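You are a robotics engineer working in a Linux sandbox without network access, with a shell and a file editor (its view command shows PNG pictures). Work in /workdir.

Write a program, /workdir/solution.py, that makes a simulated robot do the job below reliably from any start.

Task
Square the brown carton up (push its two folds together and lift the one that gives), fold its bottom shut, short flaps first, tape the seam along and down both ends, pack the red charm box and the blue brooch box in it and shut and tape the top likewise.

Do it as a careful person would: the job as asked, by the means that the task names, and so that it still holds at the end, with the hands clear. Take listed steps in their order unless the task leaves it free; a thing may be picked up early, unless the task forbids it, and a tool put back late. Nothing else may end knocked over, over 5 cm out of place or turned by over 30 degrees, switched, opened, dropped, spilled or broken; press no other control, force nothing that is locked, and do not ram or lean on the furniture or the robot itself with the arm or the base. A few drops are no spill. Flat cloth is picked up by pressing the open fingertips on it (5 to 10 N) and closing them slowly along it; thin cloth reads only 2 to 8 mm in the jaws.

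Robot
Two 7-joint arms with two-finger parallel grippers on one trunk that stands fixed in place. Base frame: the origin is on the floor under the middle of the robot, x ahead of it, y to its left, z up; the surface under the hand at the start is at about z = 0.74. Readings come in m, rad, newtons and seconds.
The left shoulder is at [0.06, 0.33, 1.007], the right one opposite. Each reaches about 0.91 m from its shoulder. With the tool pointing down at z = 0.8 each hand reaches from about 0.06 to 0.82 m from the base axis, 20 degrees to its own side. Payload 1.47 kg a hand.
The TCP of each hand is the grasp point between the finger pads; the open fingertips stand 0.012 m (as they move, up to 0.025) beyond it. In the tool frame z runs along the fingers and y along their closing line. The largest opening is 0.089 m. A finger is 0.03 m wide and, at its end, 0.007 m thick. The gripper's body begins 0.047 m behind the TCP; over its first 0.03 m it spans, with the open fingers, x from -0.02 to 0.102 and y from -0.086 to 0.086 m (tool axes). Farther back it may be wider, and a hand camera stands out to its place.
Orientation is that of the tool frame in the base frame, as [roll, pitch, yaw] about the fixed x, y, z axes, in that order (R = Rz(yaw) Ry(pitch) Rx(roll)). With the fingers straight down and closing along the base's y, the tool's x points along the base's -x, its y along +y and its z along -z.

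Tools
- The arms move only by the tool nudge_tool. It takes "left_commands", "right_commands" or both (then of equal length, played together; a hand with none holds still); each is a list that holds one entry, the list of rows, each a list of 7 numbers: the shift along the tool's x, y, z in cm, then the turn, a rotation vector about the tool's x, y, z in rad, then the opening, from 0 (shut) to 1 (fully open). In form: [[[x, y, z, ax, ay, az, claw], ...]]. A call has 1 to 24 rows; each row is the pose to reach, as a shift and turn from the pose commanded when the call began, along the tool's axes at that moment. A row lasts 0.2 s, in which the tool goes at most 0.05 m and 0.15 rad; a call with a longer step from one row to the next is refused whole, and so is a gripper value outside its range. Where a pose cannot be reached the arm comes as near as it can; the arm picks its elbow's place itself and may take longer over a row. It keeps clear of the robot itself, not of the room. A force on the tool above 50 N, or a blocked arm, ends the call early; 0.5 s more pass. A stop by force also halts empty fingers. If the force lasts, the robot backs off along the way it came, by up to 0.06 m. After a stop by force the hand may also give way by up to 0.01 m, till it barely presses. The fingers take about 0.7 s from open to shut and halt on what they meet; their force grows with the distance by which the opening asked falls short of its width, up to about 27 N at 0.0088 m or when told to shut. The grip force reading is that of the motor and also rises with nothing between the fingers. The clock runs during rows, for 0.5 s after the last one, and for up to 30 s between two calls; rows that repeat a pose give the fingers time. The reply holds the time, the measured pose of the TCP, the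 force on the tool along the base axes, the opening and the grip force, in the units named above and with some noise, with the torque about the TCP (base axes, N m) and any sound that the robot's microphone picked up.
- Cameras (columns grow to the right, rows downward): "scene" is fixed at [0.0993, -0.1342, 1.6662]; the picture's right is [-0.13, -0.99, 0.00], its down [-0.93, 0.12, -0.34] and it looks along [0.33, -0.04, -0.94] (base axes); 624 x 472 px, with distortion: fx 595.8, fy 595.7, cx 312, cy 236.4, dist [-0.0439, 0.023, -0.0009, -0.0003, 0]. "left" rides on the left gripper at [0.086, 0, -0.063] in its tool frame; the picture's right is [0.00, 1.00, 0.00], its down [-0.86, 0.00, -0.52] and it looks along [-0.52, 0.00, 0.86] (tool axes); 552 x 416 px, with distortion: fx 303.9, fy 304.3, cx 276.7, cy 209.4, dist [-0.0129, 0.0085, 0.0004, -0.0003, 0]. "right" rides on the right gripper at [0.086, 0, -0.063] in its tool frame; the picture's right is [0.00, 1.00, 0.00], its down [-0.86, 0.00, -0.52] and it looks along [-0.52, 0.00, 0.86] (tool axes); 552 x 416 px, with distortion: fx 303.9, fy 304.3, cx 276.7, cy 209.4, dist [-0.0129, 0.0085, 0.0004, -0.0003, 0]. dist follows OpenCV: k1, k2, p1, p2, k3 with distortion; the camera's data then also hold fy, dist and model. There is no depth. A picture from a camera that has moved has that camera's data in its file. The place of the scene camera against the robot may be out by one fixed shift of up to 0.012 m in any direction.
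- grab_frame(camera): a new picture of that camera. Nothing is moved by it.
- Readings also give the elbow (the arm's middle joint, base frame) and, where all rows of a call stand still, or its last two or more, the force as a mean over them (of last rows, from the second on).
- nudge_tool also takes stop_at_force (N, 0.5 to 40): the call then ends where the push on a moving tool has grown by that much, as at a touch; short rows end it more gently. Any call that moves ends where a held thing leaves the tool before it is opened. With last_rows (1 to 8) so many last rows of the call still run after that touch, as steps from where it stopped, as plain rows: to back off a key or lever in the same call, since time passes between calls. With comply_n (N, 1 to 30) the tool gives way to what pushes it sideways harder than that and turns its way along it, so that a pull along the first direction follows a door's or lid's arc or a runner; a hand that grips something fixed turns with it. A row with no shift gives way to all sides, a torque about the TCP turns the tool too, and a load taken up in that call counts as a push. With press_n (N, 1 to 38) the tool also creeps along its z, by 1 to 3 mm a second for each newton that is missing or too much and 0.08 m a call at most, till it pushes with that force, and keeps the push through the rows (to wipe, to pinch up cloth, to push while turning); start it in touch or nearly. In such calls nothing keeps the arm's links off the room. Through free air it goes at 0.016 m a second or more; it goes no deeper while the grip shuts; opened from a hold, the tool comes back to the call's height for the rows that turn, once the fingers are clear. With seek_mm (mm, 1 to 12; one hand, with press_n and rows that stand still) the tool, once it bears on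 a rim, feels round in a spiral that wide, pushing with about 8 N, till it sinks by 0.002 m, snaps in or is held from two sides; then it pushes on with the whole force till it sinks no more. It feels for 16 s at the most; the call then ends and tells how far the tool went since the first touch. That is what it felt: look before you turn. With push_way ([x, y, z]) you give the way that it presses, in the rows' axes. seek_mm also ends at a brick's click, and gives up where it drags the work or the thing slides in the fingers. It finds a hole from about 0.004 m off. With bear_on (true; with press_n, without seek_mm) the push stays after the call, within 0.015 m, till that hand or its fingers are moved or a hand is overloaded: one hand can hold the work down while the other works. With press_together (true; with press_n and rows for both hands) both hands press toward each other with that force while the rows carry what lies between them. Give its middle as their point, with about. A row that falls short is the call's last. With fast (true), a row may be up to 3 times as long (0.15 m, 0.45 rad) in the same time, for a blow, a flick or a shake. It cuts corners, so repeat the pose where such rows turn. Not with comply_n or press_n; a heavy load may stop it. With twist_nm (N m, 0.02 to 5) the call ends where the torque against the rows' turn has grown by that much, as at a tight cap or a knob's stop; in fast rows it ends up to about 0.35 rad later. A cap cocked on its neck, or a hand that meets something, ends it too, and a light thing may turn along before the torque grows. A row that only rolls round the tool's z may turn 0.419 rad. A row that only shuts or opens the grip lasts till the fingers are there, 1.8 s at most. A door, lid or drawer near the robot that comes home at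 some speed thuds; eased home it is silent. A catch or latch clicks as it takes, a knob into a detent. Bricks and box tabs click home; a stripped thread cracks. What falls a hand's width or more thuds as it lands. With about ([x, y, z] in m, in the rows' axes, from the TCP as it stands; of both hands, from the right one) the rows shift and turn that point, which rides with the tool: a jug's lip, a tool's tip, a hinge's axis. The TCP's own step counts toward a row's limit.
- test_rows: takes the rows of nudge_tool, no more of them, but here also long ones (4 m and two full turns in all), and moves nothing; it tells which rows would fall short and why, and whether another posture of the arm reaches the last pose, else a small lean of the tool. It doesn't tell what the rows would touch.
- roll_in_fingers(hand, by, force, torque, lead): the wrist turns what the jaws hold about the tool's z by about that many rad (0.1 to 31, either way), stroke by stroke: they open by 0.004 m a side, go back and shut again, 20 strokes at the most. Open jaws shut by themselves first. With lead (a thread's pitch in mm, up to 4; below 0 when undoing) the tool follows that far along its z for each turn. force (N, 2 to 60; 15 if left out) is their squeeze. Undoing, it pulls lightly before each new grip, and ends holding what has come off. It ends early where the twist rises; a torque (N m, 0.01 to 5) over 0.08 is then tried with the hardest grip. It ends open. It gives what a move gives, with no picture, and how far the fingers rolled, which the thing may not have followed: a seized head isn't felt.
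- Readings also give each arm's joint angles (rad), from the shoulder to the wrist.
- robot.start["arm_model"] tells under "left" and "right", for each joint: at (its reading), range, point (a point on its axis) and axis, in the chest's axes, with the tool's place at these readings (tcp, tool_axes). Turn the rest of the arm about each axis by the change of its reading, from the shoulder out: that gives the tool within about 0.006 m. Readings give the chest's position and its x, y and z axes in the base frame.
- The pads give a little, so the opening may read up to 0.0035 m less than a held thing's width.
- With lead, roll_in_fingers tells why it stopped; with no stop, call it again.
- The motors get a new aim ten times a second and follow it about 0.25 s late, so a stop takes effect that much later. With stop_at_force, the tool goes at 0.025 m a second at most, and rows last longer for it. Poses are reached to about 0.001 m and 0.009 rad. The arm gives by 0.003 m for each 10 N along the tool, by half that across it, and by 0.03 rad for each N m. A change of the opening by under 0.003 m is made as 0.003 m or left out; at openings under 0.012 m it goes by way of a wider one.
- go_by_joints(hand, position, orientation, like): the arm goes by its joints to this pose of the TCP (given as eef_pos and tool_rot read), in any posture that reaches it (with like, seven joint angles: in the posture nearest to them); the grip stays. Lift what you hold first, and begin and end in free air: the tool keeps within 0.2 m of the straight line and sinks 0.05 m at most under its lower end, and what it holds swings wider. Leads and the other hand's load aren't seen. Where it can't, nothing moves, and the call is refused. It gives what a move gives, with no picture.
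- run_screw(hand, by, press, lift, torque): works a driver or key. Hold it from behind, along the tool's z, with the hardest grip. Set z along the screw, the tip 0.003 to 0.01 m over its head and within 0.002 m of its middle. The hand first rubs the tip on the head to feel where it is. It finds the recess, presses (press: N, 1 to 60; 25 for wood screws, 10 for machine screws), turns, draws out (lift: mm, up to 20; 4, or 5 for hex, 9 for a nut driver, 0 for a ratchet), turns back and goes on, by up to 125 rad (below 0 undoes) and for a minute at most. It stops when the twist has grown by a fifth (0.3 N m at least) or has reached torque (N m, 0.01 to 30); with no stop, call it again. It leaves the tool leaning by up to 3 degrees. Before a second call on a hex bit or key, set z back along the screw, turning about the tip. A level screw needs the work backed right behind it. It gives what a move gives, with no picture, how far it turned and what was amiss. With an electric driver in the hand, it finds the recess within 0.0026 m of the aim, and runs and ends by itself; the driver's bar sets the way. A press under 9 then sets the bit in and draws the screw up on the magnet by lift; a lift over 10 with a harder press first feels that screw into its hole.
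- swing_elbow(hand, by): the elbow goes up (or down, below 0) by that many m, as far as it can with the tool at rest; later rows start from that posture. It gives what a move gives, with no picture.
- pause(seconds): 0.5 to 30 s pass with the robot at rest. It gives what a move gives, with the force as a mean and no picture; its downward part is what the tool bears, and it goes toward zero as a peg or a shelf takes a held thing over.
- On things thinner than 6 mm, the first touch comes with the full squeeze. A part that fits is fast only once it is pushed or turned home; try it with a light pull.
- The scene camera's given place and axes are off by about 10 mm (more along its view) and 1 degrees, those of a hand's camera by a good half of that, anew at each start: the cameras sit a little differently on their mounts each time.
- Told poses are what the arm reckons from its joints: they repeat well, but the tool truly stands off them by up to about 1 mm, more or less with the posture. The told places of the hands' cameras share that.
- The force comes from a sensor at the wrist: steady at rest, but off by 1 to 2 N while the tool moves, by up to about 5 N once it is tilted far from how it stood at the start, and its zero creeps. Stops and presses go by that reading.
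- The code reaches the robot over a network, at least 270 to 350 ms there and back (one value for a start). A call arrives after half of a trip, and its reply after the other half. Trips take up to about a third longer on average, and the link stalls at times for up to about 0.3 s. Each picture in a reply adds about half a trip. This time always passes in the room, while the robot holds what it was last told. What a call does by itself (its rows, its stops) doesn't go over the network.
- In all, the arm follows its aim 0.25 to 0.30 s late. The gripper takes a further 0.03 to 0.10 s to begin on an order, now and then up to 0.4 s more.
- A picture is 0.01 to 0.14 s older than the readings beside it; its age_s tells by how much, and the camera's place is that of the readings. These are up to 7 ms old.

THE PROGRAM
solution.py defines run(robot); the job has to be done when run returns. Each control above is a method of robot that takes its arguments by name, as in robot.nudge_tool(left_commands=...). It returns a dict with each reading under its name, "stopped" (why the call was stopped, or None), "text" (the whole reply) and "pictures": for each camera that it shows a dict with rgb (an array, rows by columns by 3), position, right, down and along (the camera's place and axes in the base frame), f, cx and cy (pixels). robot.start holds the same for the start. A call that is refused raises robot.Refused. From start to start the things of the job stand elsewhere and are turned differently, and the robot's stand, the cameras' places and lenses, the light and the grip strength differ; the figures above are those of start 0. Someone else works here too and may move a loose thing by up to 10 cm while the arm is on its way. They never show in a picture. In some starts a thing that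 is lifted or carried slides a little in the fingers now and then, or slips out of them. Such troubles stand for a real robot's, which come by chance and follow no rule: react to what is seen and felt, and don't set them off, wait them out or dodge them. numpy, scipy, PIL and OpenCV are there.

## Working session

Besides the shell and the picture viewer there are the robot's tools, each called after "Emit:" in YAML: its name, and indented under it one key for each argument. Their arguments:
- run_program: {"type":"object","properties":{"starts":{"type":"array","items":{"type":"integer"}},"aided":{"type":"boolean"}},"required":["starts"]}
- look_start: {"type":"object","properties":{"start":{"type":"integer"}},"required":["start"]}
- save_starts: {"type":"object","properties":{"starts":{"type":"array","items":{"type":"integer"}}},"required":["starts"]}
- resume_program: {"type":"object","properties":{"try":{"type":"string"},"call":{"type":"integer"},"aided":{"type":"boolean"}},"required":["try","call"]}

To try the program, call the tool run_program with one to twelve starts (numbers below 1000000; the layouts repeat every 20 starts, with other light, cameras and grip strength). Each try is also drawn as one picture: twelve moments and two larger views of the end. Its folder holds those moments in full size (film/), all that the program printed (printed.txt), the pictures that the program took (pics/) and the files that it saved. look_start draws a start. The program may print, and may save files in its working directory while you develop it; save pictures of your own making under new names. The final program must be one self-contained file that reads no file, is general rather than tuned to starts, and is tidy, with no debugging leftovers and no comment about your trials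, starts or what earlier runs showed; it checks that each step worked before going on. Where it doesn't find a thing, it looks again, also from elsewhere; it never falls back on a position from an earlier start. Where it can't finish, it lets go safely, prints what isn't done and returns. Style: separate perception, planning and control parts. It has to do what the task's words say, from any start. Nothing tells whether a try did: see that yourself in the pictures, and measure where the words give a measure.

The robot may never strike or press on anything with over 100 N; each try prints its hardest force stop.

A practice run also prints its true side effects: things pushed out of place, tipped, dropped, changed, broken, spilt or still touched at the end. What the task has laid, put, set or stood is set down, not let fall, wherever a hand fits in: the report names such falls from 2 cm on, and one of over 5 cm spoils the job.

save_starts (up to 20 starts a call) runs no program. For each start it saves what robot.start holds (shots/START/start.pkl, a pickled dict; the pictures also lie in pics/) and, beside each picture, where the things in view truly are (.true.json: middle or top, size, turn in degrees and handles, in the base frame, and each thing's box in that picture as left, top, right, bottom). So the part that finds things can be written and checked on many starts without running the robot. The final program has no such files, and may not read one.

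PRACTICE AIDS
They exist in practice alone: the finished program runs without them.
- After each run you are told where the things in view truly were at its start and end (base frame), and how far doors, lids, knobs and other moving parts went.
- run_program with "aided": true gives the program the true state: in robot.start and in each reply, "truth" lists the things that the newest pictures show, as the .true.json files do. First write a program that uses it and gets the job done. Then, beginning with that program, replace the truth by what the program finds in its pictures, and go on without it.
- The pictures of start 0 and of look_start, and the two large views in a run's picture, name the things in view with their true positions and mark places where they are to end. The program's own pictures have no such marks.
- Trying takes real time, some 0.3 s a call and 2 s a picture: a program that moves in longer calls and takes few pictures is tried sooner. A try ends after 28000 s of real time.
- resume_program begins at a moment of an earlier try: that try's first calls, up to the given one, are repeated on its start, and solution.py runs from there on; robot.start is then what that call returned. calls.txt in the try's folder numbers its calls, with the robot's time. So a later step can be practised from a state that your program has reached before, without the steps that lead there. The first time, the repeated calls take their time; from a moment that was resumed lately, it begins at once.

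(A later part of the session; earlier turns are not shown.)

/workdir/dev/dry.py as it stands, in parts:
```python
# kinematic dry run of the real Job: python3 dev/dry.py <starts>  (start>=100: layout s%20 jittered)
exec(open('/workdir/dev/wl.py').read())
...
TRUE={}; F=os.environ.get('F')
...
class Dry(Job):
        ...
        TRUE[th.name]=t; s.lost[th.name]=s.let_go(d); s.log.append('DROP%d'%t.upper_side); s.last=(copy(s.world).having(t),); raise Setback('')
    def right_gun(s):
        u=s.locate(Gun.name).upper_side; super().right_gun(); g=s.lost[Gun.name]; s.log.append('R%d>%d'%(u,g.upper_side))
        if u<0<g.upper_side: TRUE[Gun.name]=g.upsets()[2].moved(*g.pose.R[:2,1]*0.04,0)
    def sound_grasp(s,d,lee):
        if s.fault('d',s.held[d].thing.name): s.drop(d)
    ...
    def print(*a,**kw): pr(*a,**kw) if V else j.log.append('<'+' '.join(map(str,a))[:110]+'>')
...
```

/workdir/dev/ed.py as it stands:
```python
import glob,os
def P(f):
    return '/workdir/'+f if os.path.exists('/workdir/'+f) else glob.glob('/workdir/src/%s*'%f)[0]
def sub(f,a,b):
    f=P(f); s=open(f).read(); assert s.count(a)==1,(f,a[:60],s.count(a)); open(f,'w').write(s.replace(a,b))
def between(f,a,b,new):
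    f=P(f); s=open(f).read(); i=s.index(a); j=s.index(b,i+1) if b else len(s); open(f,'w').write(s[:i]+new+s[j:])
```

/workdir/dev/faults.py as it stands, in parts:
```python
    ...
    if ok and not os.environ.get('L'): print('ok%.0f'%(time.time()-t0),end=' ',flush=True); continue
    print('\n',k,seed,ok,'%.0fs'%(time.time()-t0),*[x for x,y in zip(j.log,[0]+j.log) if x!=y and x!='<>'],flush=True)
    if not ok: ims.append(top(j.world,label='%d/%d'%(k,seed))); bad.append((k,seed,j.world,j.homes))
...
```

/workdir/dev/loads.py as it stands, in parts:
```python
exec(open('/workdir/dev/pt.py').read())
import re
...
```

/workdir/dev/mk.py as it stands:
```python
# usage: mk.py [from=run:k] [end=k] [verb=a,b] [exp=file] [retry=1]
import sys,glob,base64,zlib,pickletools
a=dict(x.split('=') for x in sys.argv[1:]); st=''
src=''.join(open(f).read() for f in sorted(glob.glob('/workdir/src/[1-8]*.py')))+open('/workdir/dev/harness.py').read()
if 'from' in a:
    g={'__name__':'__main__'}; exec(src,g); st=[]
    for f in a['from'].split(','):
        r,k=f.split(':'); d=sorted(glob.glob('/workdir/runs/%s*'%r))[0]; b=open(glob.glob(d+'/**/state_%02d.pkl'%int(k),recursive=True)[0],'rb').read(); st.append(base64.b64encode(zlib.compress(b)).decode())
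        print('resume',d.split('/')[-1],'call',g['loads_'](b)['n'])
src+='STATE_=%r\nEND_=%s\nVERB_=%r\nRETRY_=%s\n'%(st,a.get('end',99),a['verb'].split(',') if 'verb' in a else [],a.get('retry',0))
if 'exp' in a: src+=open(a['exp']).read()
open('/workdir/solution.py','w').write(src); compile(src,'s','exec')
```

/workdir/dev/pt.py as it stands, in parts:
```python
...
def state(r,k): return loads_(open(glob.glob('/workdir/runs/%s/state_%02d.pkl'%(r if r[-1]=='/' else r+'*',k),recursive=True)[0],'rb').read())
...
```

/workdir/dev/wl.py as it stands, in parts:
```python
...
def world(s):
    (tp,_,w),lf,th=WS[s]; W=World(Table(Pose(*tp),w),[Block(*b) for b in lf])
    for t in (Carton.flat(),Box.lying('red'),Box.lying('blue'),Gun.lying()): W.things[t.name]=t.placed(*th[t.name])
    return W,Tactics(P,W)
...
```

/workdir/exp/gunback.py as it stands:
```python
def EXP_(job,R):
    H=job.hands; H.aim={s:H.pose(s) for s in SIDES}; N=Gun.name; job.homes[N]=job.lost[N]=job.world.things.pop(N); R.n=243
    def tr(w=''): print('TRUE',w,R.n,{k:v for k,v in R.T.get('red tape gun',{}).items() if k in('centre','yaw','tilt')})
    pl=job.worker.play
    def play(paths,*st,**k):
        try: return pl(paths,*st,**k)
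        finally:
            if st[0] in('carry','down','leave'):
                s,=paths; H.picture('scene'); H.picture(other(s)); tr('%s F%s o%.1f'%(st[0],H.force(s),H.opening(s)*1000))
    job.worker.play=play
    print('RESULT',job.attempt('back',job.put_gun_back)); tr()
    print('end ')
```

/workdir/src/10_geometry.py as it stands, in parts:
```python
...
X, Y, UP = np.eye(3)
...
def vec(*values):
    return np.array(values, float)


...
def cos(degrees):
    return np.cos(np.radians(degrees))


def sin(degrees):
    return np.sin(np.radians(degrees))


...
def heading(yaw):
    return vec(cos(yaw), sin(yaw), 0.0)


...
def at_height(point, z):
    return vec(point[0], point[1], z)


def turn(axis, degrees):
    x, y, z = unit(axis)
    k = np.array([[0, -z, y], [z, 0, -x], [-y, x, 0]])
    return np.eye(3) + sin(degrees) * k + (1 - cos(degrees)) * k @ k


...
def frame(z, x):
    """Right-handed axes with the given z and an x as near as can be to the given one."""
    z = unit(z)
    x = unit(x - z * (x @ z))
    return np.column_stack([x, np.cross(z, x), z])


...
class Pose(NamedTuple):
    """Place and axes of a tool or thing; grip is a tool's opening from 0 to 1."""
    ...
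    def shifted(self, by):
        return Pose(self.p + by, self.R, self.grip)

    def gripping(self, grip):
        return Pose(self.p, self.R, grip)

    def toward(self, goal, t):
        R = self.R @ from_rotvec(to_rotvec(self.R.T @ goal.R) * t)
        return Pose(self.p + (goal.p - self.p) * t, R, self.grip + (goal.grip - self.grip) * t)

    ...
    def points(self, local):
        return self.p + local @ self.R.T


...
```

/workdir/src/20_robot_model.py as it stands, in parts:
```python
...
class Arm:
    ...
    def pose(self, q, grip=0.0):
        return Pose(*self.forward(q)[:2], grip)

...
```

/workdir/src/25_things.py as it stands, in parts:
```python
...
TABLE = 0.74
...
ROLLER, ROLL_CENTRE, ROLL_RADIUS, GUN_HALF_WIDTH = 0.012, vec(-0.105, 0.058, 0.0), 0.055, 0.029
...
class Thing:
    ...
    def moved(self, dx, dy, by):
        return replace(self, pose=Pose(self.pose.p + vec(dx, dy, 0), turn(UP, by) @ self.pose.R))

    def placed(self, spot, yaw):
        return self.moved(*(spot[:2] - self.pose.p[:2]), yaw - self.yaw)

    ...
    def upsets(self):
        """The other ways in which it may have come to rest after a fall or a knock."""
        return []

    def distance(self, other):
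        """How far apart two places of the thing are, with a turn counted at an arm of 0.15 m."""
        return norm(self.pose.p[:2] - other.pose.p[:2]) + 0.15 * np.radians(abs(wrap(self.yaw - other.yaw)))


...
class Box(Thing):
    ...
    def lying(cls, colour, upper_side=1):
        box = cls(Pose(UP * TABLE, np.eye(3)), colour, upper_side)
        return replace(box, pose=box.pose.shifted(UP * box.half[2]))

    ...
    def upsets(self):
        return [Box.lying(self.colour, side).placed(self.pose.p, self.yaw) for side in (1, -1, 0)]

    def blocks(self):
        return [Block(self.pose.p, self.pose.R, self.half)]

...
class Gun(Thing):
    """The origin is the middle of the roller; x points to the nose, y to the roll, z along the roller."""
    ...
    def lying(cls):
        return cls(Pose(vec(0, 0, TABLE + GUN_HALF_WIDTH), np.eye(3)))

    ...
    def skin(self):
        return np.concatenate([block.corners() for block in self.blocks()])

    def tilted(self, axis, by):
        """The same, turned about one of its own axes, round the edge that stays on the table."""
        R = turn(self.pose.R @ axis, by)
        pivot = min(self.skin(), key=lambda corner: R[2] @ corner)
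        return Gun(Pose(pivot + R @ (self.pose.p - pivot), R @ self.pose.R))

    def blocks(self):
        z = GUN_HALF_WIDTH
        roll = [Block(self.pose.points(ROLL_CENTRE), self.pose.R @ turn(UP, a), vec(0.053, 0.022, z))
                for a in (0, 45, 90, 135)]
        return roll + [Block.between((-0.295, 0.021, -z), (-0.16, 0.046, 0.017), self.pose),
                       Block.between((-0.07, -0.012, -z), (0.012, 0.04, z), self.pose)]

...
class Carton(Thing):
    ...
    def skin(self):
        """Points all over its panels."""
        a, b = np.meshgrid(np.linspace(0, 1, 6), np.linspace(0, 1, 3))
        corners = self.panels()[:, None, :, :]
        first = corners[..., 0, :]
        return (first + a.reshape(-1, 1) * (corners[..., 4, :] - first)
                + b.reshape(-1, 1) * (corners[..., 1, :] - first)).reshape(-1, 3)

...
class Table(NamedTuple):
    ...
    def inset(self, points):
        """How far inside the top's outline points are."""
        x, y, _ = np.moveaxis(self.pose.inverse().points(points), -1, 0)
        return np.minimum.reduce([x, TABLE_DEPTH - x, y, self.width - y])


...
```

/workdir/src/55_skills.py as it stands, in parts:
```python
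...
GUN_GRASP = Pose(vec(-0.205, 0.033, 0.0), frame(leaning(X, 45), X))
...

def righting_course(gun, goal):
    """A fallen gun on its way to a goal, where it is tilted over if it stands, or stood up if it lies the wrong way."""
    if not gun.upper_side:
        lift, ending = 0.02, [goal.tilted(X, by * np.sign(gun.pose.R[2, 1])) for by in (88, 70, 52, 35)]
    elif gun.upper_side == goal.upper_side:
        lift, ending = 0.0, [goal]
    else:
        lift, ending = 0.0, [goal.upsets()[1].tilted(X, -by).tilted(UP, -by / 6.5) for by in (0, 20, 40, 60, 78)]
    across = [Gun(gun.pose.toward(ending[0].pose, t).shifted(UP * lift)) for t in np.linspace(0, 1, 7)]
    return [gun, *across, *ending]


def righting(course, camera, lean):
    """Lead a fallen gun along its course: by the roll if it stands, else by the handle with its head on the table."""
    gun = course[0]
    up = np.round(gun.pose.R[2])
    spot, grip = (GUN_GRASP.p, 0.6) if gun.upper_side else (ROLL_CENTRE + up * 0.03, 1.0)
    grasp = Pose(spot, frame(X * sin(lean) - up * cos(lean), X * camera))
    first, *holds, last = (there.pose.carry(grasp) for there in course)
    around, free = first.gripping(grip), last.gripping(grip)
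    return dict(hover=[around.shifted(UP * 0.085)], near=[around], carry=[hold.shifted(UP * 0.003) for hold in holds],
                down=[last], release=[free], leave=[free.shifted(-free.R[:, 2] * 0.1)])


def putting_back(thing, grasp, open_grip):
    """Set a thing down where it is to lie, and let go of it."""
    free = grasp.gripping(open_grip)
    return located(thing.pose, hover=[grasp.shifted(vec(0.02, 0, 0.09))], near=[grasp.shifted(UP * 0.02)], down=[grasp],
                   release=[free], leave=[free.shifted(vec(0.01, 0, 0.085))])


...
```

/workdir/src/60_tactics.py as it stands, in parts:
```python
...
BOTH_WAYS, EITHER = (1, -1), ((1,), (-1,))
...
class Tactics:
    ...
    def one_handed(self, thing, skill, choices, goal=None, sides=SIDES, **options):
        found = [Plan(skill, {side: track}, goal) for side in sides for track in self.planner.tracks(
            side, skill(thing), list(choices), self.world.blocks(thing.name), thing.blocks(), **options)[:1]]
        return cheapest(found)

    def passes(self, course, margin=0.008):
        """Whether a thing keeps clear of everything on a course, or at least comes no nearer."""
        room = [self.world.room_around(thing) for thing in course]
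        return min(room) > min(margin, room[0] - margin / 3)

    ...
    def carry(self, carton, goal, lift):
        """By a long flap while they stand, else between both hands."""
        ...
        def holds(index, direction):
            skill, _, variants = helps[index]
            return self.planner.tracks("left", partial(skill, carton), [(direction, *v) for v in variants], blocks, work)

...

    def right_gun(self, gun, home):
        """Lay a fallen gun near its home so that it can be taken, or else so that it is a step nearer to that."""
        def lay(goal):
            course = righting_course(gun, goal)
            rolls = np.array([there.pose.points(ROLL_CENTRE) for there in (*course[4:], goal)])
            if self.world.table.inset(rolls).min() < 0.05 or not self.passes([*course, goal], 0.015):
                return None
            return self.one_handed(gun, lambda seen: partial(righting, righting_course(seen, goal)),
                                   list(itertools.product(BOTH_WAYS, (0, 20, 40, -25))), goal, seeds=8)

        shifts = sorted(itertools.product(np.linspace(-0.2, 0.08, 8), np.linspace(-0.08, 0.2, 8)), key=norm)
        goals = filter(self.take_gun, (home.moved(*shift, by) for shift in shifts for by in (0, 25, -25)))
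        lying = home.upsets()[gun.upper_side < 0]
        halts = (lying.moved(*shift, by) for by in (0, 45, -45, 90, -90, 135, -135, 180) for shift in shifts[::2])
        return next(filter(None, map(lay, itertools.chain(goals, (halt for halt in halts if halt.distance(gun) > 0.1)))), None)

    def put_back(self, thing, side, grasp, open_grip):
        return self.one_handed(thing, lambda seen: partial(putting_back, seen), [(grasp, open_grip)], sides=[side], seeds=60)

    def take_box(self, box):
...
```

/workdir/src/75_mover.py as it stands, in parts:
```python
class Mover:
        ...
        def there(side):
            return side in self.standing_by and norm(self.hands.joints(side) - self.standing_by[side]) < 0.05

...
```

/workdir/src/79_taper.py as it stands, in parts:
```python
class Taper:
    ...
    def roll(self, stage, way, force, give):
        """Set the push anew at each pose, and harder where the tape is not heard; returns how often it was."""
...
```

View /workdir/runs/073_start45/film.png

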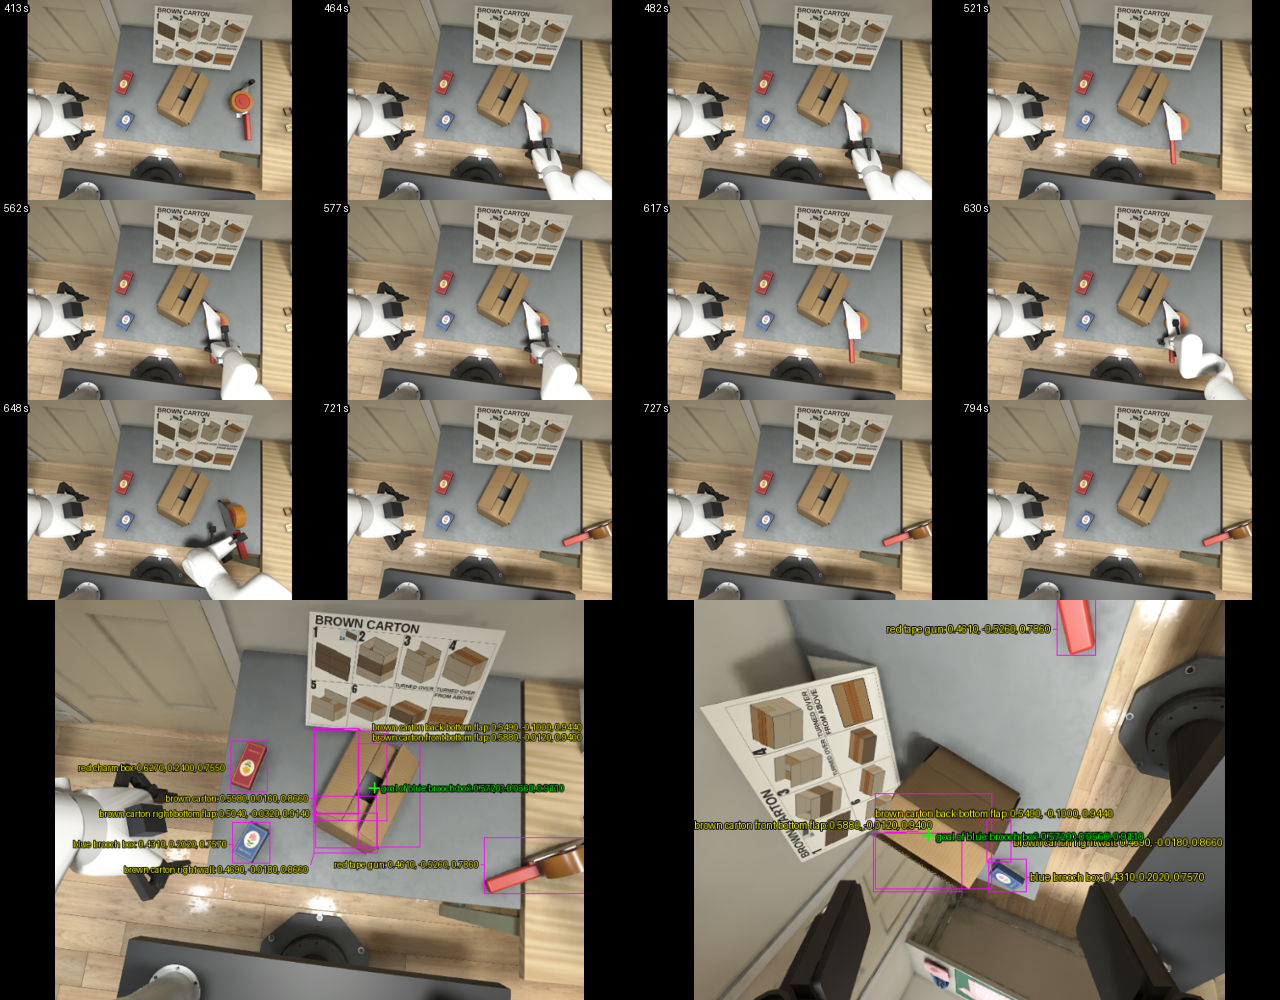

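```bash
cd /workdir && export OMP_NUM_THREADS=1 OPENBLAS_NUM_THREADS=1 && python3 - <<'E'
exec(open('dev/ed.py').read())
between('25','    def tilted(self, axis, by):','    def blocks(self):\n        z = GUN','''    def rolled(self, by):
        """The same, turned about its length, round the edge that stays on the table."""
        R = turn(heading(self.yaw), by)
        low = self.skin()[self.skin()[:, 2] < TABLE + 0.01]
        pivot = at_height(min(low, key=lambda corner: R[2] @ corner), TABLE)
        return Gun(Pose(pivot + R @ (self.pose.p - pivot), R @ self.pose.R))

    def stood(self, on_roll=False):
        """The same, standing where it would topple from to lie as it does."""
        return self.upsets()[2 + on_roll].placed(self.rolled(-90 if on_roll else 90).pose.p, self.yaw)

''')
between('55','def righting_course(','def putting_back(','''def righting_course(gun, goal):
    """A fallen gun on its way to a goal; one that lies the wrong way up is rolled till it all but stands."""
    ending = [goal.rolled(by) for by in (88, 70, 50, 32, 16)] if gun.upper_side < 0 else [goal]
    lift = UP * 0.02 * (not gun.upper_side)
    return [gun, *(Gun(gun.pose.toward(ending[0].pose, t).shifted(lift)) for t in np.linspace(0, 1, 7)), *ending]


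def righting(course, camera, lean):
    """Lead a gun by its handle, with its head on the table; carry one that stands by its roll, and nudge it over."""
    gun = course[0]
    up = gun.pose.R[2]
    spot, grip = (GUN_GRASP.p - X * 0.022, 0.5) if gun.upper_side else (ROLL_CENTRE + up * 0.03, 1.0)
    grasp = Pose(spot, frame(X * sin(lean) - up * cos(lean), X * camera))
    first, *holds, last = (there.pose.carry(grasp) for there in course)
    around, free = first.gripping(grip), last.gripping(grip)
    if gun.upper_side:
        steps = (-UP * 0.003, -free.R[:, 2] * 0.07, UP * 0.03)
    else:
        steps = (UP * 0.018, -course[-1].pose.R[:, 2] * 0.095, UP * 0.07)
    return dict(hover=[around.shifted(UP * 0.085)], near=[around], carry=[hold.shifted(UP * 0.003) for hold in holds],
                down=[last], release=[free], leave=[free.shifted(by) for by in np.cumsum(steps, 0)])


''')
between('60','    def right_gun(','    def put_back(','''    def right_gun(self, gun, home):
        """Bring a fallen gun a step nearer to lying where it can be taken."""
        def lay(there):
            goal = there if gun.upper_side > 0 else there.stood(gun.pose.R[2, 1] < -0.5)
            course = [*righting_course(gun, goal), there]
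            rolls = np.array([state.pose.points(ROLL_CENTRE) for state in course[4:]])
            if self.world.table.inset(rolls).min() < 0.05 or not self.passes(course, 0.015):
                return None
            return self.one_handed(gun, lambda seen: partial(righting, righting_course(seen, goal)),
                                   list(itertools.product(BOTH_WAYS, (0, 20, 40, -25))),
                                   goal if gun.upper_side < 0 else there, seeds=8)

        shifts = sorted(itertools.product(np.linspace(-0.2, 0.08, 8), np.linspace(-0.08, 0.2, 8)), key=norm)
        goals = filter(self.take_gun, (home.moved(*shift, by) for shift in shifts for by in (0, 25, -25)))
        halts = (home.moved(*shift, by) for by in (0, 45, -45, 90, -90, 135, -135, 180) for shift in shifts[::2])
        halts = (halt for halt in halts if gun.upper_side < 1 or halt.distance(gun) > 0.1)
        return next(filter(None, map(lay, itertools.chain(goals, halts))), None)

''')
sub('dev/dry.py',"        if u<0<g.upper_side: TRUE[Gun.name]=g.upsets()[2].moved(*g.pose.R[:2,1]*0.04,0)\n","")
exec(open('/workdir/dev/pt.py').read())
g=Gun.lying()
for u in g.upsets(): print(u.skin()[:,2].min().round(4),end=' ')
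for s in (g.stood(),g.stood(True)): print(s.pose.p,s.yaw,s.rolled(-90*np.sign(s.pose.R[2,1])).pose.p)
for by in (88,50,16): print(g.stood().rolled(by).pose.p,g.stood().rolled(by).pose.points(vec(-.227,.033,0)))
E
(python3 dev/faults.py dg 5 8 0:2 062 > /tmp/d1.txt 2>&1 &); timeout 560 python3 dev/faults.py dg 5 8 2:4 062 > /tmp/d2.txt 2>&1; cat /tmp/d1.txt /tmp/d2.txt
```

```text
0.74 0.736 0.732 0.7379 [ 0.    -0.041  0.752] 0.0 [ 0.    -0.     0.769]
[0.    0.14  0.887] 0.0 [ 0.    -0.036  0.769]
[ 0.    -0.081  0.769] [-0.229 -0.088  0.77 ]
[ 0.    -0.061  0.77 ] [-0.229 -0.066  0.774]
[ 0.    -0.045  0.76 ] [-0.229 -0.047  0.766]

 42 0 False 18s gun_ 1.7 TAPE 1.4 DROP-1 TAPE 1.4 <the hands have no room at the tape gun> box_ TAPE 1.4 <the hands have no room at the tape gun> TAPE 1.4 <the hands have no room at the tape gun> TAPE 1.4 <the hands have no room at the tape gun>

 42 1 False 17s gun_ 1.7 TAPE 1.4 DROP-1 TAPE 1.4 <the hands have no room at the tape gun> box_ TAPE 1.4 <the hands have no room at the tape gun> TAPE 1.4 <the hands have no room at the tape gun> TAPE 1.4 <the hands have no room at the tape gun>
ok1 ok1 
 45 0 False 23s gun_ TAPE 1.3 DROP-1 TAPE 1.3 <the hands have no room at the tape gun> box_ TAPE 1.3 <the hands have no room at the tape gun> box_ TAPE 1.3 <the hands have no room at the tape gun> TAPE 1.3 <the hands have no room at the tape gun>
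ok1 
 46 0 False 19s gun_ 1.4 TAPE 1.6 DROP-1 TAPE 1.6 <the hands have no room at the tape gun> box_ TAPE 1.6 <the hands have no room at the tape gun> box_ TAPE 1.6 <the hands have no room at the tape gun> box_ TAPE 1.6 <the hands have no room at the tape gun>
ok1 ok1 
 47 1 False 21s gun_ TAPE 1.7 DROP-1 TAPE 1.7 <the hands have no room at the tape gun> box_ TAPE 1.7 <the hands have no room at the tape gun> box_ TAPE 1.7 <the hands have no room at the tape gun> box_ TAPE 1.7 <the hands have no room at the tape gun>

 48 0 False 15s gun_ 2.0 TAPE 0.9 DROP-1 TAPE 0.9 <the hands have no room at the tape gun> box_ TAPE 0.9 <the hands have no room at the tape gun> box_ TAPE 0.9 <the hands have no room at the tape gun> TAPE 0.9 <the hands have no room at the tape gun>

 48 1 False 15s gun_ 2.0 TAPE 0.9 DROP-1 TAPE 0.9 <the hands have no room at the tape gun> box_ TAPE 0.9 <the hands have no room at the tape gun> box_ TAPE 0.9 <the hands have no room at the tape gun> TAPE 0.9 <the hands have no room at the tape gun>
ok1 ok1 ok6 ok6 ok1 
 53 1 False 19s gun_ 1.3 TAPE 1.1 DROP-1 TAPE 1.1 <the hands have no room at the tape gun> box_ TAPE 1.1 <the hands have no room at the tape gun> box_ TAPE 1.1 <the hands have no room at the tape gun> TAPE 1.1 <the hands have no room at the tape gun>
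ok1 
 55 1 False 21s gun_ TAPE 1.4 DROP-1 TAPE 1.4 <the hands have no room at the tape gun> box_ TAPE 1.4 <the hands have no room at the tape gun> box_ TAPE 1.4 <the hands have no room at the tape gun> TAPE 1.4 <the hands have no room at the tape gun>

 60 0 False 19s gun_ 1.2 TAPE 2.1 DROP-1 TAPE 2.1 <the hands have no room at the tape gun> box_ TAPE 2.1 <the hands have no room at the tape gun> box_ TAPE 2.1 <the hands have no room at the tape gun> TAPE 2.1 <the hands have no room at the tape gun>
ok2 ok1 ok1 ok2 ok2 
 44 2 False 21s gun_ TAPE 1.3 DROP0 TAPE 1.3 <the hands have no room at the tape gun> box_ TAPE 1.3 <the hands have no room at the tape gun> box_ TAPE 1.3 <the hands have no room at the tape gun> TAPE 1.3 <the hands have no room at the tape gun>

 44 3 False 21s gun_ TAPE 1.3 DROP-1 TAPE 1.3 <the hands have no room at the tape gun> box_ TAPE 1.3 <the hands have no room at the tape gun> box_ TAPE 1.3 <the hands have no room at the tape gun> TAPE 1.3 <the hands have no room at the tape gun>
ok1 
 45 3 False 25s gun_ TAPE 1.3 DROP-1 TAPE 1.3 <the hands have no room at the tape gun> box_ TAPE 1.3 <the hands have no room at the tape gun> box_ TAPE 1.3 <the hands have no room at the tape gun> TAPE 1.3 <the hands have no room at the tape gun>
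ok1 ok2 ok1 
 47 3 False 20s gun_ TAPE 1.7 DROP-1 TAPE 1.7 <the hands have no room at the tape gun> box_ TAPE 1.7 <the hands have no room at the tape gun> box_ TAPE 1.7 <the hands have no room at the tape gun> box_ TAPE 1.7 <the hands have no room at the tape gun>
ok2 ok2 
 50 2 False 25s gun_ TAPE 1.4 DROP-1 TAPE 1.4 <the hands have no room at the tape gun> box_ TAPE 1.4 <the hands have no room at the tape gun> box_ TAPE 1.4 <the hands have no room at the tape gun> TAPE 1.4 <the hands have no room at the tape gun>
ok1 ok1 ok5 
 53 2 False 19s gun_ 1.3 TAPE 1.1 DROP-1 TAPE 1.1 <the hands have no room at the tape gun> box_ TAPE 1.1 <the hands have no room at the tape gun> box_ TAPE 1.1 <the hands have no room at the tape gun> TAPE 1.1 <the hands have no room at the tape gun>
ok1 ok1 ok1 
 60 2 False 20s gun_ 1.2 TAPE 2.1 DROP-1 TAPE 2.1 <the hands have no room at the tape gun> box_ TAPE 2.1 <the hands have no room at the tape gun> box_ TAPE 2.1 <the hands have no room at the tape gun> TAPE 2.1 <the hands have no room at the tape gun>

 60 3 False 20s gun_ 1.2 TAPE 2.1 DROP-1 TAPE 2.1 <the hands have no room at the tape gun> box_ TAPE 2.1 <the hands have no room at the tape gun> box_ TAPE 2.1 <the hands have no room at the tape gun> TAPE 2.1 <the hands have no room at the tape gun>
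ok1 
 61 3 False 28s gun_ TAPE 1.4 DROP-1 TAPE 1.4 <the hands have no room at the tape gun> box_ TAPE 1.4 <the hands have no room at the tape gun> TAPE 1.4 <the hands have no room at the tape gun> TAPE 1.4 <the hands have no room at the tape gun>
```

```bash
cd /workdir && export OMP_NUM_THREADS=1 OPENBLAS_NUM_THREADS=1 && python3 - <<'E'
exec(open('dev/ed.py').read())
between('25','    def rolled(self, by):','    def blocks(self):\n        z = GUN','''    def rolled(self, by):
        """A gun that lies on a side, turned about its length round the edge that stays on the table."""
        R = turn(heading(self.yaw), by)
        pivot = at_height(min(self.skin(), key=lambda corner: R[2] @ corner), TABLE)
        return Gun(Pose(pivot + R @ (self.pose.p - pivot), R @ self.pose.R))

''')
between('55','def righting_course(','def putting_back(','''def righting_course(gun, goal):
    """A fallen gun on its way to a goal; one that lies the wrong way up is there tilted onto its roll."""
    lift = UP * 0.02 * (not gun.upper_side)
    across = [Gun(gun.pose.toward(goal.pose, t).shifted(lift)) for t in np.linspace(0, 1, 7)]
    return [gun, *across, *(map(goal.rolled, (20, 40, 58, 74)) if gun.upper_side < 0 else [goal])]


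def righting(course, camera, lean):
    """Lead a gun by its handle, with its head on the table; carry one that stands by its roll, and nudge it over."""
    gun = course[0]
    up = gun.pose.R[2]
    spot, grip = (GUN_GRASP.p - X * 0.022, 0.7) if gun.upper_side else (ROLL_CENTRE + up * 0.03, 1.0)
    grasp = Pose(spot, frame(X * sin(lean) - up * cos(lean), X * camera))
    first, *holds, last = (there.pose.carry(grasp) for there in course)
    around, free = first.gripping(grip), last.gripping(grip)
    if gun.upper_side:
        leave = [free._replace(R=hold.R) for hold in reversed(holds[6:])]
    else:
        leave = [free.shifted(UP * 0.018 - course[-1].pose.R[:, 2] * by) for by in (0, 0.095)]
    return dict(hover=[around.shifted(UP * 0.085)], near=[around], carry=[hold.shifted(UP * 0.003) for hold in holds],
                down=[last], release=[free], leave=[*leave, leave[-1].shifted(UP * 0.085)])


''')
between('60','    def right_gun(','    def put_back(','''    def right_gun(self, gun, home):
        """Bring a fallen gun a step nearer to lying where it can be taken."""
        def lay(there):
            spot = there if gun.upper_side else there.rolled(90 * np.sign(gun.pose.R[2, 1]))
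            goal = gun.placed(spot.pose.p, there.yaw)
            course = righting_course(gun, goal)
            course.append(course[-1].upsets()[-1] if gun.upper_side < 0 else there)
            rolls = np.array([state.pose.points(ROLL_CENTRE) for state in course[4:]])
            if self.world.table.inset(rolls).min() < 0.05 or not self.passes(course, 0.015):
                return None
            return self.one_handed(gun, lambda seen: partial(righting, righting_course(seen, goal)),
                                   list(itertools.product(BOTH_WAYS, (0, 20, 40, -25))), course[-1], seeds=8)

        shifts = sorted(itertools.product(np.linspace(-0.2, 0.08, 8), np.linspace(-0.08, 0.28, 10)), key=norm)
        goals = (home.moved(*shift, by) for shift in shifts for by in (0, 25, -25) if gun.upper_side >= 0)
        halts = (home.moved(*shift, by) for by in (0, 45, -45, 90, -90, 135, -135, 180) for shift in shifts[::2])
        halts = (halt for halt in halts if gun.upper_side < 1 or halt.distance(gun) > 0.1)
        return next(filter(None, map(lay, itertools.chain(filter(self.take_gun, goals), halts))), None)

''')
sub('dev/faults.py',"*[x for x,y in zip(j.log,[0]+j.log) if x!=y and x!='<>']","*[x[-22:] for x in j.log if x[0] in 'DR<' and x!='<>'][:5]")
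E
(python3 dev/faults.py dg 5 8 0:2 062 > /tmp/d1.txt 2>&1 &); timeout 560 python3 dev/faults.py dg 5 8 2:4 062 > /tmp/d2.txt 2>&1; cat /tmp/d1.txt /tmp/d2.txt
```

```text
 42 0 False 22s DROP-1  room at the tape gun>  room at the tape gun>  room at the tape gun>  room at the tape gun>
ok2 ok1 ok1 
 45 0 False 16s DROP-1  room at the tape gun>  room at the tape gun>  room at the tape gun>  room at the tape gun>
ok1 ok2 ok1 ok1 ok1 ok2 ok2 ok1 ok1 ok1 ok1 ok1 ok2 ok2 ok2 
 44 2 False 25s DROP0  room at the tape gun>  room at the tape gun>  room at the tape gun>  room at the tape gun>
ok2 ok1 ok2 ok1 ok2 ok1 ok1 ok2 ok2 ok1 ok1 ok1 ok1 ok2 ok2 ok1 ok1 ok2 ok2 ok1 ok1 
```

```bash
cd /workdir && python3 dev/mk.py from=062_start45:5 exp=exp/gunback.py
```

```text
resume 062_start45 call 220
```

Emit:
resume_program:
  try: "070_start45"
  call: 243
  aided: true

```text
start 45: the program ran to its end; ended at 767 s after 216 calls; force stops 0; side effects: tape gun was pushed out of place; tape gun is still touched; picture: runs/074_start45/film.png
truly, at the start (base frame, m): brown carton middle [0.524, 0.029, 0.742], turned -59.0 degrees; red charm box middle [0.627, 0.24, 0.755], turned 77.0 degrees; brown carton inside top [0.486, 0.006, 0.818], turned -59.0 degrees; blue brooch box middle [0.431, 0.202, 0.757], turned -111.0 degrees; brown carton back bottom flap middle [0.524, -0.145, 0.751], turned to 0.0 degrees (shut 90.0, open 0.0); brown carton front bottom flap middle [0.448, -0.016, 0.742], turned to 0.0 degrees (shut 90.0, open 0.0); brown carton left bottom flap middle [0.436, 0.012, 0.748], turned to 0.0 degrees (shut 90.0, open 0.0); brown carton back wall middle [0.601, -0.1, 0.751], turned to 178.0 degrees (shut 90.0, open 0.0); brown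 carton left wall middle [0.509, 0.055, 0.748], turned to 2.0 degrees (shut 90.0, open 0.0); red tape gun middle [0.563, -0.372, 0.769], turned 6.0 degrees; brown carton back top flap middle [0.677, -0.055, 0.751], turned to 0.0 degrees (shut 90.0, open 0.0); brown carton front top flap middle [0.601, 0.074, 0.742], turned to 0.0 degrees (shut 90.0, open 0.0); brown carton left top flap middle [0.582, 0.098, 0.748], turned to 0.0 degrees (shut 90.0, open 0.0)
truly, at the end (base frame, m): brown carton middle [0.598, 0.016, 0.866], turned 160.0 degrees; red charm box middle [0.627, 0.24, 0.755], turned 77.0 degrees; brown carton inside top [0.572, -0.056, 0.911], turned 160.0 degrees; blue brooch box middle [0.431, 0.202, 0.757], turned -111.0 degrees; red tape gun middle [0.433, -0.241, 0.767], turned 10.0 degrees; brown carton back wall middle [0.539, -0.126, 0.866], turned to 92.4 degrees (shut 90.0, open 0.0); brown carton right top flap middle [0.469, -0.018, 0.782], turned to -0.1 degrees (shut 90.0, open 0.0); brown carton right wall middle [0.469, -0.018, 0.866], turned to 87.6 degrees (shut 90.0, open 0.0); brown carton right bottom flap middle [0.504, -0.032, 0.914], turned to 88.6 degrees (shut 90.0, open 0.0); brown carton back bottom flap middle [0.549, -0.1, 0.944], turned to 45.5 degrees (shut 90.0, open 0.0); brown carton left bottom flap middle [0.634, -0.077, 0.914], turned to 88.7 degrees (shut 90.0, open 0.0); brown carton front top flap middle [0.598, 0.016, 0.778], turned to -0.2 degrees (shut 90.0, open 0.0); brown carton front bottom flap middle [0.588, -0.012, 0.94], turned to 52.8 degrees (shut 90.0, open 0.0); square picture glass middle [0.503, -0.625, 0.746], turned -159.0 degrees
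truly, parts that move: brown carton back bottom flap turns from 90 (shut) to 0 (open) degrees: 0 at the start, 0 to 45.5 on the way, 45.5 at the end; brown carton front bottom flap turns from 90 (shut) to 0 (open) degrees: 0 at the start, 0 to 52.8 on the way, 52.8 at the end; brown carton left bottom flap turns from 90 (shut) to 0 (open) degrees: 0 at the start, 0 to 88.7 on the way, 88.7 at the end; brown carton back wall turns from 90 (shut) to 0 (open) degrees: 178 at the start, 92.4 to 178 on the way, 92.4 at the end; brown carton left wall turns from 90 (shut) to 0 (open) degrees: 2 at the start, 2 to 87.6 on the way, 87.6 at the end; brown carton back top flap turns from 90 (shut) to 0 (open) degrees: 0 at the start, 0 to 1.3 on the way, 1.3 at the end; brown carton front top flap turns from 90 (shut) to 0 (open) degrees: 0 at the start, -0.2 to 0 on the way, -0.2 at the end; brown carton left top flap turns from 90 (shut) to 0 (open) degrees: 0 at the start, 0 to 0 on the way, 0 at the end
Could not back yet: stopped in row 5 (right hand): the force on the tool changed by as much as was asked; the commanded pose now l
Could not back yet: stopped in row 5 (right hand): the force on the tool changed by as much as was asked; the commanded pose now l
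Could not back yet: the tape gun does not keep still
Could not back yet: stopped in row 5 (right hand): the force on the tool changed by as much as was asked; the commanded pose now l
Could not back yet: stopped in row 5 (right hand): the force on the tool changed by as much as was asked; the commanded pose now l
end
```

```bash
cd /workdir && grep -v " sk8" runs/074_start45/log.txt | cut -c1-150 | head -40
```

```text
   #247 see blue box s0.86 err 1,-4,0/-0.1 up [0. 0. 1.] at [0.432 0.198] -21
   #247 see tape gun s0.57 err ? up [ 0.  0. -1.] at [ 0.567 -0.171] 10
   #286 at tape gun cost 0.91 {'r': (1, -25)} err 3,-2,-2/-0.7 
   #287 nudge_tool stopped in row 5 (right hand): the force on the tool changed by as muc
Could not back yet: stopped in row 5 (right hand): the force on the tool changed by as much as was asked; the commanded pose now lies on the row's lin
   #296 see tape gun s0.60 err 3,-3,-2/0.8 up [ 0.  0. -1.] at [ 0.567 -0.171] 10
   #313 at tape gun cost 0.91 {'r': (1, -25)} err 3,-1,-2/-0.5 
   #314 nudge_tool stopped in row 5 (right hand): the force on the tool changed by as muc
Could not back yet: stopped in row 5 (right hand): the force on the tool changed by as much as was asked; the commanded pose now lies on the row's lin
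   #323 see tape gun s0.56 err 4,-3,-2/0.9 up [ 0.  0. -1.] at [ 0.567 -0.171] 10
Could not back yet: the tape gun does not keep still
   #409 at tape gun cost 0.91 {'r': (1, -25)} err 4,-2,-2/-0.5 
   #410 nudge_tool stopped in row 5 (right hand): the force on the tool changed by as muc
Could not back yet: stopped in row 5 (right hand): the force on the tool changed by as much as was asked; the commanded pose now lies on the row's lin
   #419 see tape gun s0.57 err 4,-3,-2/-0.1 up [ 0.  0. -1.] at [ 0.567 -0.171] 10
   #458 at tape gun cost 0.91 {'r': (1, -25)} err 4,-1,-2/-1.4 
   #459 nudge_tool stopped in row 5 (right hand): the force on the tool changed by as muc
Could not back yet: stopped in row 5 (right hand): the force on the tool changed by as much as was asked; the commanded pose now lies on the row's lin
RESULT False
TRUE  459 {'centre': [0.433, -0.241, 0.767], 'yaw': 10.0, 'tilt': 175}
end 
```

```bash
cd /workdir && sed -i 's/(0, 20, 40, -25)/(0, 20, 40)/' src/60_tactics.py && python3 dev/mk.py from=062_start45:5 exp=exp/gunback.py
```

```text
resume 062_start45 call 220
```

Emit:
resume_program:
  try: "070_start45"
  call: 243
  aided: true

```text
start 45: the program ran to its end; ended at 704 s after 172 calls; force stops 0; side effects: none; picture: runs/075_start45/film.png
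truly, at the start (base frame, m): brown carton middle [0.524, 0.029, 0.742], turned -59.0 degrees; red charm box middle [0.627, 0.24, 0.755], turned 77.0 degrees; brown carton inside top [0.486, 0.006, 0.818], turned -59.0 degrees; blue brooch box middle [0.431, 0.202, 0.757], turned -111.0 degrees; brown carton back bottom flap middle [0.524, -0.145, 0.751], turned to 0.0 degrees (shut 90.0, open 0.0); brown carton front bottom flap middle [0.448, -0.016, 0.742], turned to 0.0 degrees (shut 90.0, open 0.0); brown carton left bottom flap middle [0.436, 0.012, 0.748], turned to 0.0 degrees (shut 90.0, open 0.0); brown carton back wall middle [0.601, -0.1, 0.751], turned to 178.0 degrees (shut 90.0, open 0.0); brown carton left wall middle [0.509, 0.055, 0.748], turned to 2.0 degrees (shut 90.0, open 0.0); red tape gun middle [0.563, -0.372, 0.769], turned 6.0 degrees; brown carton back top flap middle [0.677, -0.055, 0.751], turned to 0.0 degrees (shut 90.0, open 0.0); brown carton front top flap middle [0.601, 0.074, 0.742], turned to 0.0 degrees (shut 90.0, open 0.0); brown carton left top flap middle [0.582, 0.098, 0.748], turned to 0.0 degrees (shut 90.0, open 0.0)
truly, at the end (base frame, m): brown carton middle [0.598, 0.016, 0.866], turned 160.0 degrees; red charm box middle [0.627, 0.24, 0.755], turned 77.0 degrees; brown carton inside top [0.572, -0.056, 0.911], turned 160.0 degrees; blue brooch box middle [0.393, 0.243, 0.757], turned -88.0 degrees; brown carton right bottom flap middle [0.504, -0.032, 0.914], turned to 88.6 degrees (shut 90.0, open 0.0); brown carton front bottom flap middle [0.588, -0.012, 0.94], turned to 52.8 degrees (shut 90.0, open 0.0); brown carton right wall middle [0.469, -0.018, 0.866], turned to 87.6 degrees (shut 90.0, open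 0.0); brown carton back bottom flap middle [0.549, -0.1, 0.944], turned to 45.5 degrees (shut 90.0, open 0.0)
truly, parts that move: brown carton back bottom flap turns from 90 (shut) to 0 (open) degrees: 0 at the start, 0 to 45.5 on the way, 45.5 at the end; brown carton front bottom flap turns from 90 (shut) to 0 (open) degrees: 0 at the start, 0 to 52.8 on the way, 52.8 at the end; brown carton left bottom flap turns from 90 (shut) to 0 (open) degrees: 0 at the start, 0 to 88.7 on the way, 88.7 at the end; brown carton back wall turns from 90 (shut) to 0 (open) degrees: 178 at the start, 92.4 to 178 on the way, 92.4 at the end; brown carton left wall turns from 90 (shut) to 0 (open) degrees: 2 at the start, 2 to 87.6 on the way, 87.6 at the end; brown carton back top flap turns from 90 (shut) to 0 (open) degrees: 0 at the start, 0 to 1.3 on the way, 1.3 at the end; brown carton front top flap turns from 90 (shut) to 0 (open) degrees: 0 at the start, -0.2 to 0 on the way, -0.2 at the end; brown carton left top flap turns from 90 (shut) to 0 (open) degrees: 0 at the start, 0 to 0 on the way, 0 at the end
Could not back yet: the hands have no room at the tape gun
end
```

```bash
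cd /workdir && grep -v " sk8" runs/075_start45/log.txt | cut -c1-150 | head -40
```

```text
   #247 see blue box s0.86 err 1,-4,0/-0.0 up [0. 0. 1.] at [0.432 0.198] -21
   #247 see tape gun s0.58 err ? up [ 0.  0. -1.] at [ 0.566 -0.171] 10
   #264 at tape gun cost 1.60 {'r': (1, 0)} err 1,-2,-2/-0.5 
   #267 see tape gun s0.32 err 4,-2,-2/-0.4 up [ 0.  0. -1.] at [ 0.569 -0.172] 9
TRUE carry F[-1.   0.8 -2.1] o22.0 272 {'centre': [0.585, -0.399, 0.806], 'yaw': 6.0, 'tilt': 122}
TRUE down F[-2.  -0.2  2.3] o22.0 275 {'centre': [0.588, -0.417, 0.806], 'yaw': 6.0, 'tilt': 106}
TRUE leave F[-0.2 -0.2 -0.1] o61.6 279 {'centre': [0.567, -0.433, 0.789], 'yaw': 3.0, 'tilt': 90}
   #285 see tape gun s0.68 err 7,0,0/1.6 up [ 0.4 -0.9  0. ] at [ 0.688 -0.424] 5
   #290 at tape gun cost 0.21 {'r': (1, 0)} err 6,-0,0/1.2 
   #293 see tape gun s0.24 err 3,-0,0/1.3 up [ 0.4 -0.9  0. ] at [ 0.683 -0.425] 4
TRUE carry F[-0.1 -0.2 -4. ] o58.1 297 {'centre': [0.576, -0.281, 0.813], 'yaw': 8.0, 'tilt': 91}
TRUE down F[ 0.   0.1 -2.6] o58.1 300 {'centre': [0.576, -0.281, 0.79], 'yaw': 8.0, 'tilt': 91}
TRUE leave F[-0.4  0.3  0.1] o88.9 304 {'centre': [0.578, -0.346, 0.789], 'yaw': -13.0, 'tilt': 90}
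   #309 see tape gun s0.63 err 4,-2,0/0.4 up [ 0.4 -0.9  0. ] at [ 0.694 -0.373] -13
   #314 at tape gun cost 0.20 {'r': (1, 0)} err 3,-1,0/0.5 
   #317 see tape gun s0.24 err 1,0,0/0.6 up [ 0.4 -0.9  0. ] at [ 0.69 -0.37] -12
TRUE carry F[-0.8  0.  -4.1] o58.1 321 {'centre': [0.578, -0.28, 0.812], 'yaw': 7.0, 'tilt': 90}
TRUE down F[ 0.4  0.1 -2.8] o58.1 324 {'centre': [0.578, -0.281, 0.789], 'yaw': 7.0, 'tilt': 90}
TRUE leave F[-0.2  0.4  0.1] o88.9 328 {'centre': [0.579, -0.348, 0.789], 'yaw': -13.0, 'tilt': 90}
   #333 see tape gun s0.62 err 5,-1,0/0.3 up [ 0.4 -0.9  0. ] at [ 0.696 -0.374] -13
Could not back yet: the hands have no room at the tape gun
   #342 at blue box cost 0.18 {'l': (1,)} err -1,-3,0/0.6 
   #349 held blue box s1.00 d [-0.  0. -2.] [ 0.  -0.7  0. ] err -1,1,-2/-0.1
   #352 nudge_tool stopped in row 14 (left hand): the force on the tool changed by as muc
TRUE leave F[-0.5 -0.3 -0.5] o88.9 356 {'centre': [0.579, -0.348, 0.789], 'yaw': -13.0, 'tilt': 90}
   #366 at tape gun cost 0.20 {'r': (1, 0)} err 4,-1,0/0.2 
   #369 see tape gun s0.24 err 2,1,0/0.2 up [ 0.4 -0.9  0. ] at [ 0.692 -0.372] -13
TRUE carry F[-0.6  0.7 -3.9] o58.1 373 {'centre': [0.578, -0.28, 0.812], 'yaw': 7.0, 'tilt': 90}
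TRUE down F[-0.6  0.1 -2.6] o58.1 376 {'centre': [0.578, -0.281, 0.789], 'yaw': 7.0, 'tilt': 90}
TRUE leave F[-0.5  0.4 -0.2] o88.9 380 {'centre': [0.565, -0.427, 0.769], 'yaw': -17.0, 'tilt': 0}
   #385 see tape gun s0.88 err 4,-1,0/1.9 up [0. 0. 1.] at [ 0.692 -0.514] -15
   #392 at tape gun cost 0.82 {'r': ()} err 3,-0,0/1.8 
   #395 see tape gun s0.45 err 1,1,0/2.2 up [0. 0. 1.] at [ 0.69  -0.511] -15
   #401 held tape gun s0.71 d [-1.  0. -2.] [-0.   0.8  0. ] err 1,0,2/0.2
   #404 nudge_tool stopped in row 12 (right hand): the force on the tool changed by as mu
TRUE leave F[-0.3  0.6 -0.1] o48.6 408 {'centre': [0.565, -0.373, 0.769], 'yaw': 7.0, 'tilt': 0}
   #415 see tape gun s0.93 err 3,0,0/1.8 up [0. 0. 1.] at [ 0.715 -0.401] 9
RESULT True
TRUE  415 {'centre': [0.565, -0.373, 0.769], 'yaw': 7.0, 'tilt': 0}
end 
```

```bash
cd /workdir && python3 - <<'E'
exec(open('dev/ed.py').read())
sub('55',"leave = [free.shifted(UP * 0.018 - course[-1].pose.R[:, 2] * by) for by in (0, 0.095)]",
"arc = ((0.012, 0.0), (0.05, 0.024), (0.1, 0.024))\n        leave = [free.shifted(UP * rise - course[-1].pose.R[:, 2] * by) for by, rise in arc]")
E
python3 dev/mk.py from=062_start45:5 exp=exp/gunback.py
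```

```text
resume 062_start45 call 220
```

Emit:
resume_program:
  try: "070_start45"
  call: 243
  aided: true

```text
start 45: the program ran to its end; ended at 594 s after 96 calls; force stops 0; side effects: none; picture: runs/076_start45/film.png
truly, at the start (base frame, m): brown carton middle [0.524, 0.029, 0.742], turned -59.0 degrees; red charm box middle [0.627, 0.24, 0.755], turned 77.0 degrees; brown carton inside top [0.486, 0.006, 0.818], turned -59.0 degrees; blue brooch box middle [0.431, 0.202, 0.757], turned -111.0 degrees; brown carton back bottom flap middle [0.524, -0.145, 0.751], turned to 0.0 degrees (shut 90.0, open 0.0); brown carton front bottom flap middle [0.448, -0.016, 0.742], turned to 0.0 degrees (shut 90.0, open 0.0); brown carton left bottom flap middle [0.436, 0.012, 0.748], turned to 0.0 degrees (shut 90.0, open 0.0); brown carton back wall middle [0.601, -0.1, 0.751], turned to 178.0 degrees (shut 90.0, open 0.0); brown carton left wall middle [0.509, 0.055, 0.748], turned to 2.0 degrees (shut 90.0, open 0.0); red tape gun middle [0.563, -0.372, 0.769], turned 6.0 degrees; brown carton back top flap middle [0.677, -0.055, 0.751], turned to 0.0 degrees (shut 90.0, open 0.0); brown carton front top flap middle [0.601, 0.074, 0.742], turned to 0.0 degrees (shut 90.0, open 0.0); brown carton left top flap middle [0.582, 0.098, 0.748], turned to 0.0 degrees (shut 90.0, open 0.0)
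truly, at the end (base frame, m): brown carton middle [0.598, 0.016, 0.866], turned 160.0 degrees; red charm box middle [0.627, 0.24, 0.755], turned 77.0 degrees; brown carton inside top [0.572, -0.056, 0.911], turned 160.0 degrees; blue brooch box middle [0.431, 0.202, 0.757], turned -111.0 degrees; brown carton right bottom flap middle [0.504, -0.032, 0.914], turned to 88.6 degrees (shut 90.0, open 0.0); brown carton front bottom flap middle [0.588, -0.012, 0.94], turned to 52.8 degrees (shut 90.0, open 0.0); brown carton right wall middle [0.469, -0.018, 0.866], turned to 87.6 degrees (shut 90.0, open 0.0); brown carton back bottom flap middle [0.549, -0.1, 0.944], turned to 45.5 degrees (shut 90.0, open 0.0)
truly, parts that move: brown carton back bottom flap turns from 90 (shut) to 0 (open) degrees: 0 at the start, 0 to 45.5 on the way, 45.5 at the end; brown carton front bottom flap turns from 90 (shut) to 0 (open) degrees: 0 at the start, 0 to 52.8 on the way, 52.8 at the end; brown carton left bottom flap turns from 90 (shut) to 0 (open) degrees: 0 at the start, 0 to 88.7 on the way, 88.7 at the end; brown carton back wall turns from 90 (shut) to 0 (open) degrees: 178 at the start, 92.4 to 178 on the way, 92.4 at the end; brown carton left wall turns from 90 (shut) to 0 (open) degrees: 2 at the start, 2 to 87.6 on the way, 87.6 at the end; brown carton back top flap turns from 90 (shut) to 0 (open) degrees: 0 at the start, 0 to 1.3 on the way, 1.3 at the end; brown carton front top flap turns from 90 (shut) to 0 (open) degrees: 0 at the start, -0.2 to 0 on the way, -0.2 at the end; brown carton left top flap turns from 90 (shut) to 0 (open) degrees: 0 at the start, 0 to 0 on the way, 0 at the end
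end
```

```bash
cd /workdir && grep -E "TRUE|RES|Coul" runs/076_start45/log.txt | cut -c1-150 | head -40
```

```text
TRUE carry F[-0.6  0.  -2.7] o22.0 272 {'centre': [0.586, -0.4, 0.806], 'yaw': 5.0, 'tilt': 122}
TRUE down F[-1.1 -0.2  2.1] o22.0 275 {'centre': [0.588, -0.418, 0.806], 'yaw': 6.0, 'tilt': 106}
TRUE leave F[-0.4 -0.2 -0.1] o62.3 279 {'centre': [0.569, -0.43, 0.789], 'yaw': 0.0, 'tilt': 90}
TRUE carry F[-0.4  0.  -3.9] o58.1 297 {'centre': [0.576, -0.281, 0.812], 'yaw': 7.0, 'tilt': 90}
TRUE down F[-0.2 -0.1 -2.2] o58.1 300 {'centre': [0.576, -0.28, 0.79], 'yaw': 7.0, 'tilt': 90}
TRUE leave F[-0.5  0.5 -0.1] o88.9 304 {'centre': [0.586, -0.405, 0.769], 'yaw': -14.0, 'tilt': 0}
TRUE leave F[-0.4  0.6  0. ] o48.3 332 {'centre': [0.565, -0.373, 0.769], 'yaw': 7.0, 'tilt': 0}
RESULT True
TRUE  339 {'centre': [0.565, -0.373, 0.769], 'yaw': 7.0, 'tilt': 0}
```

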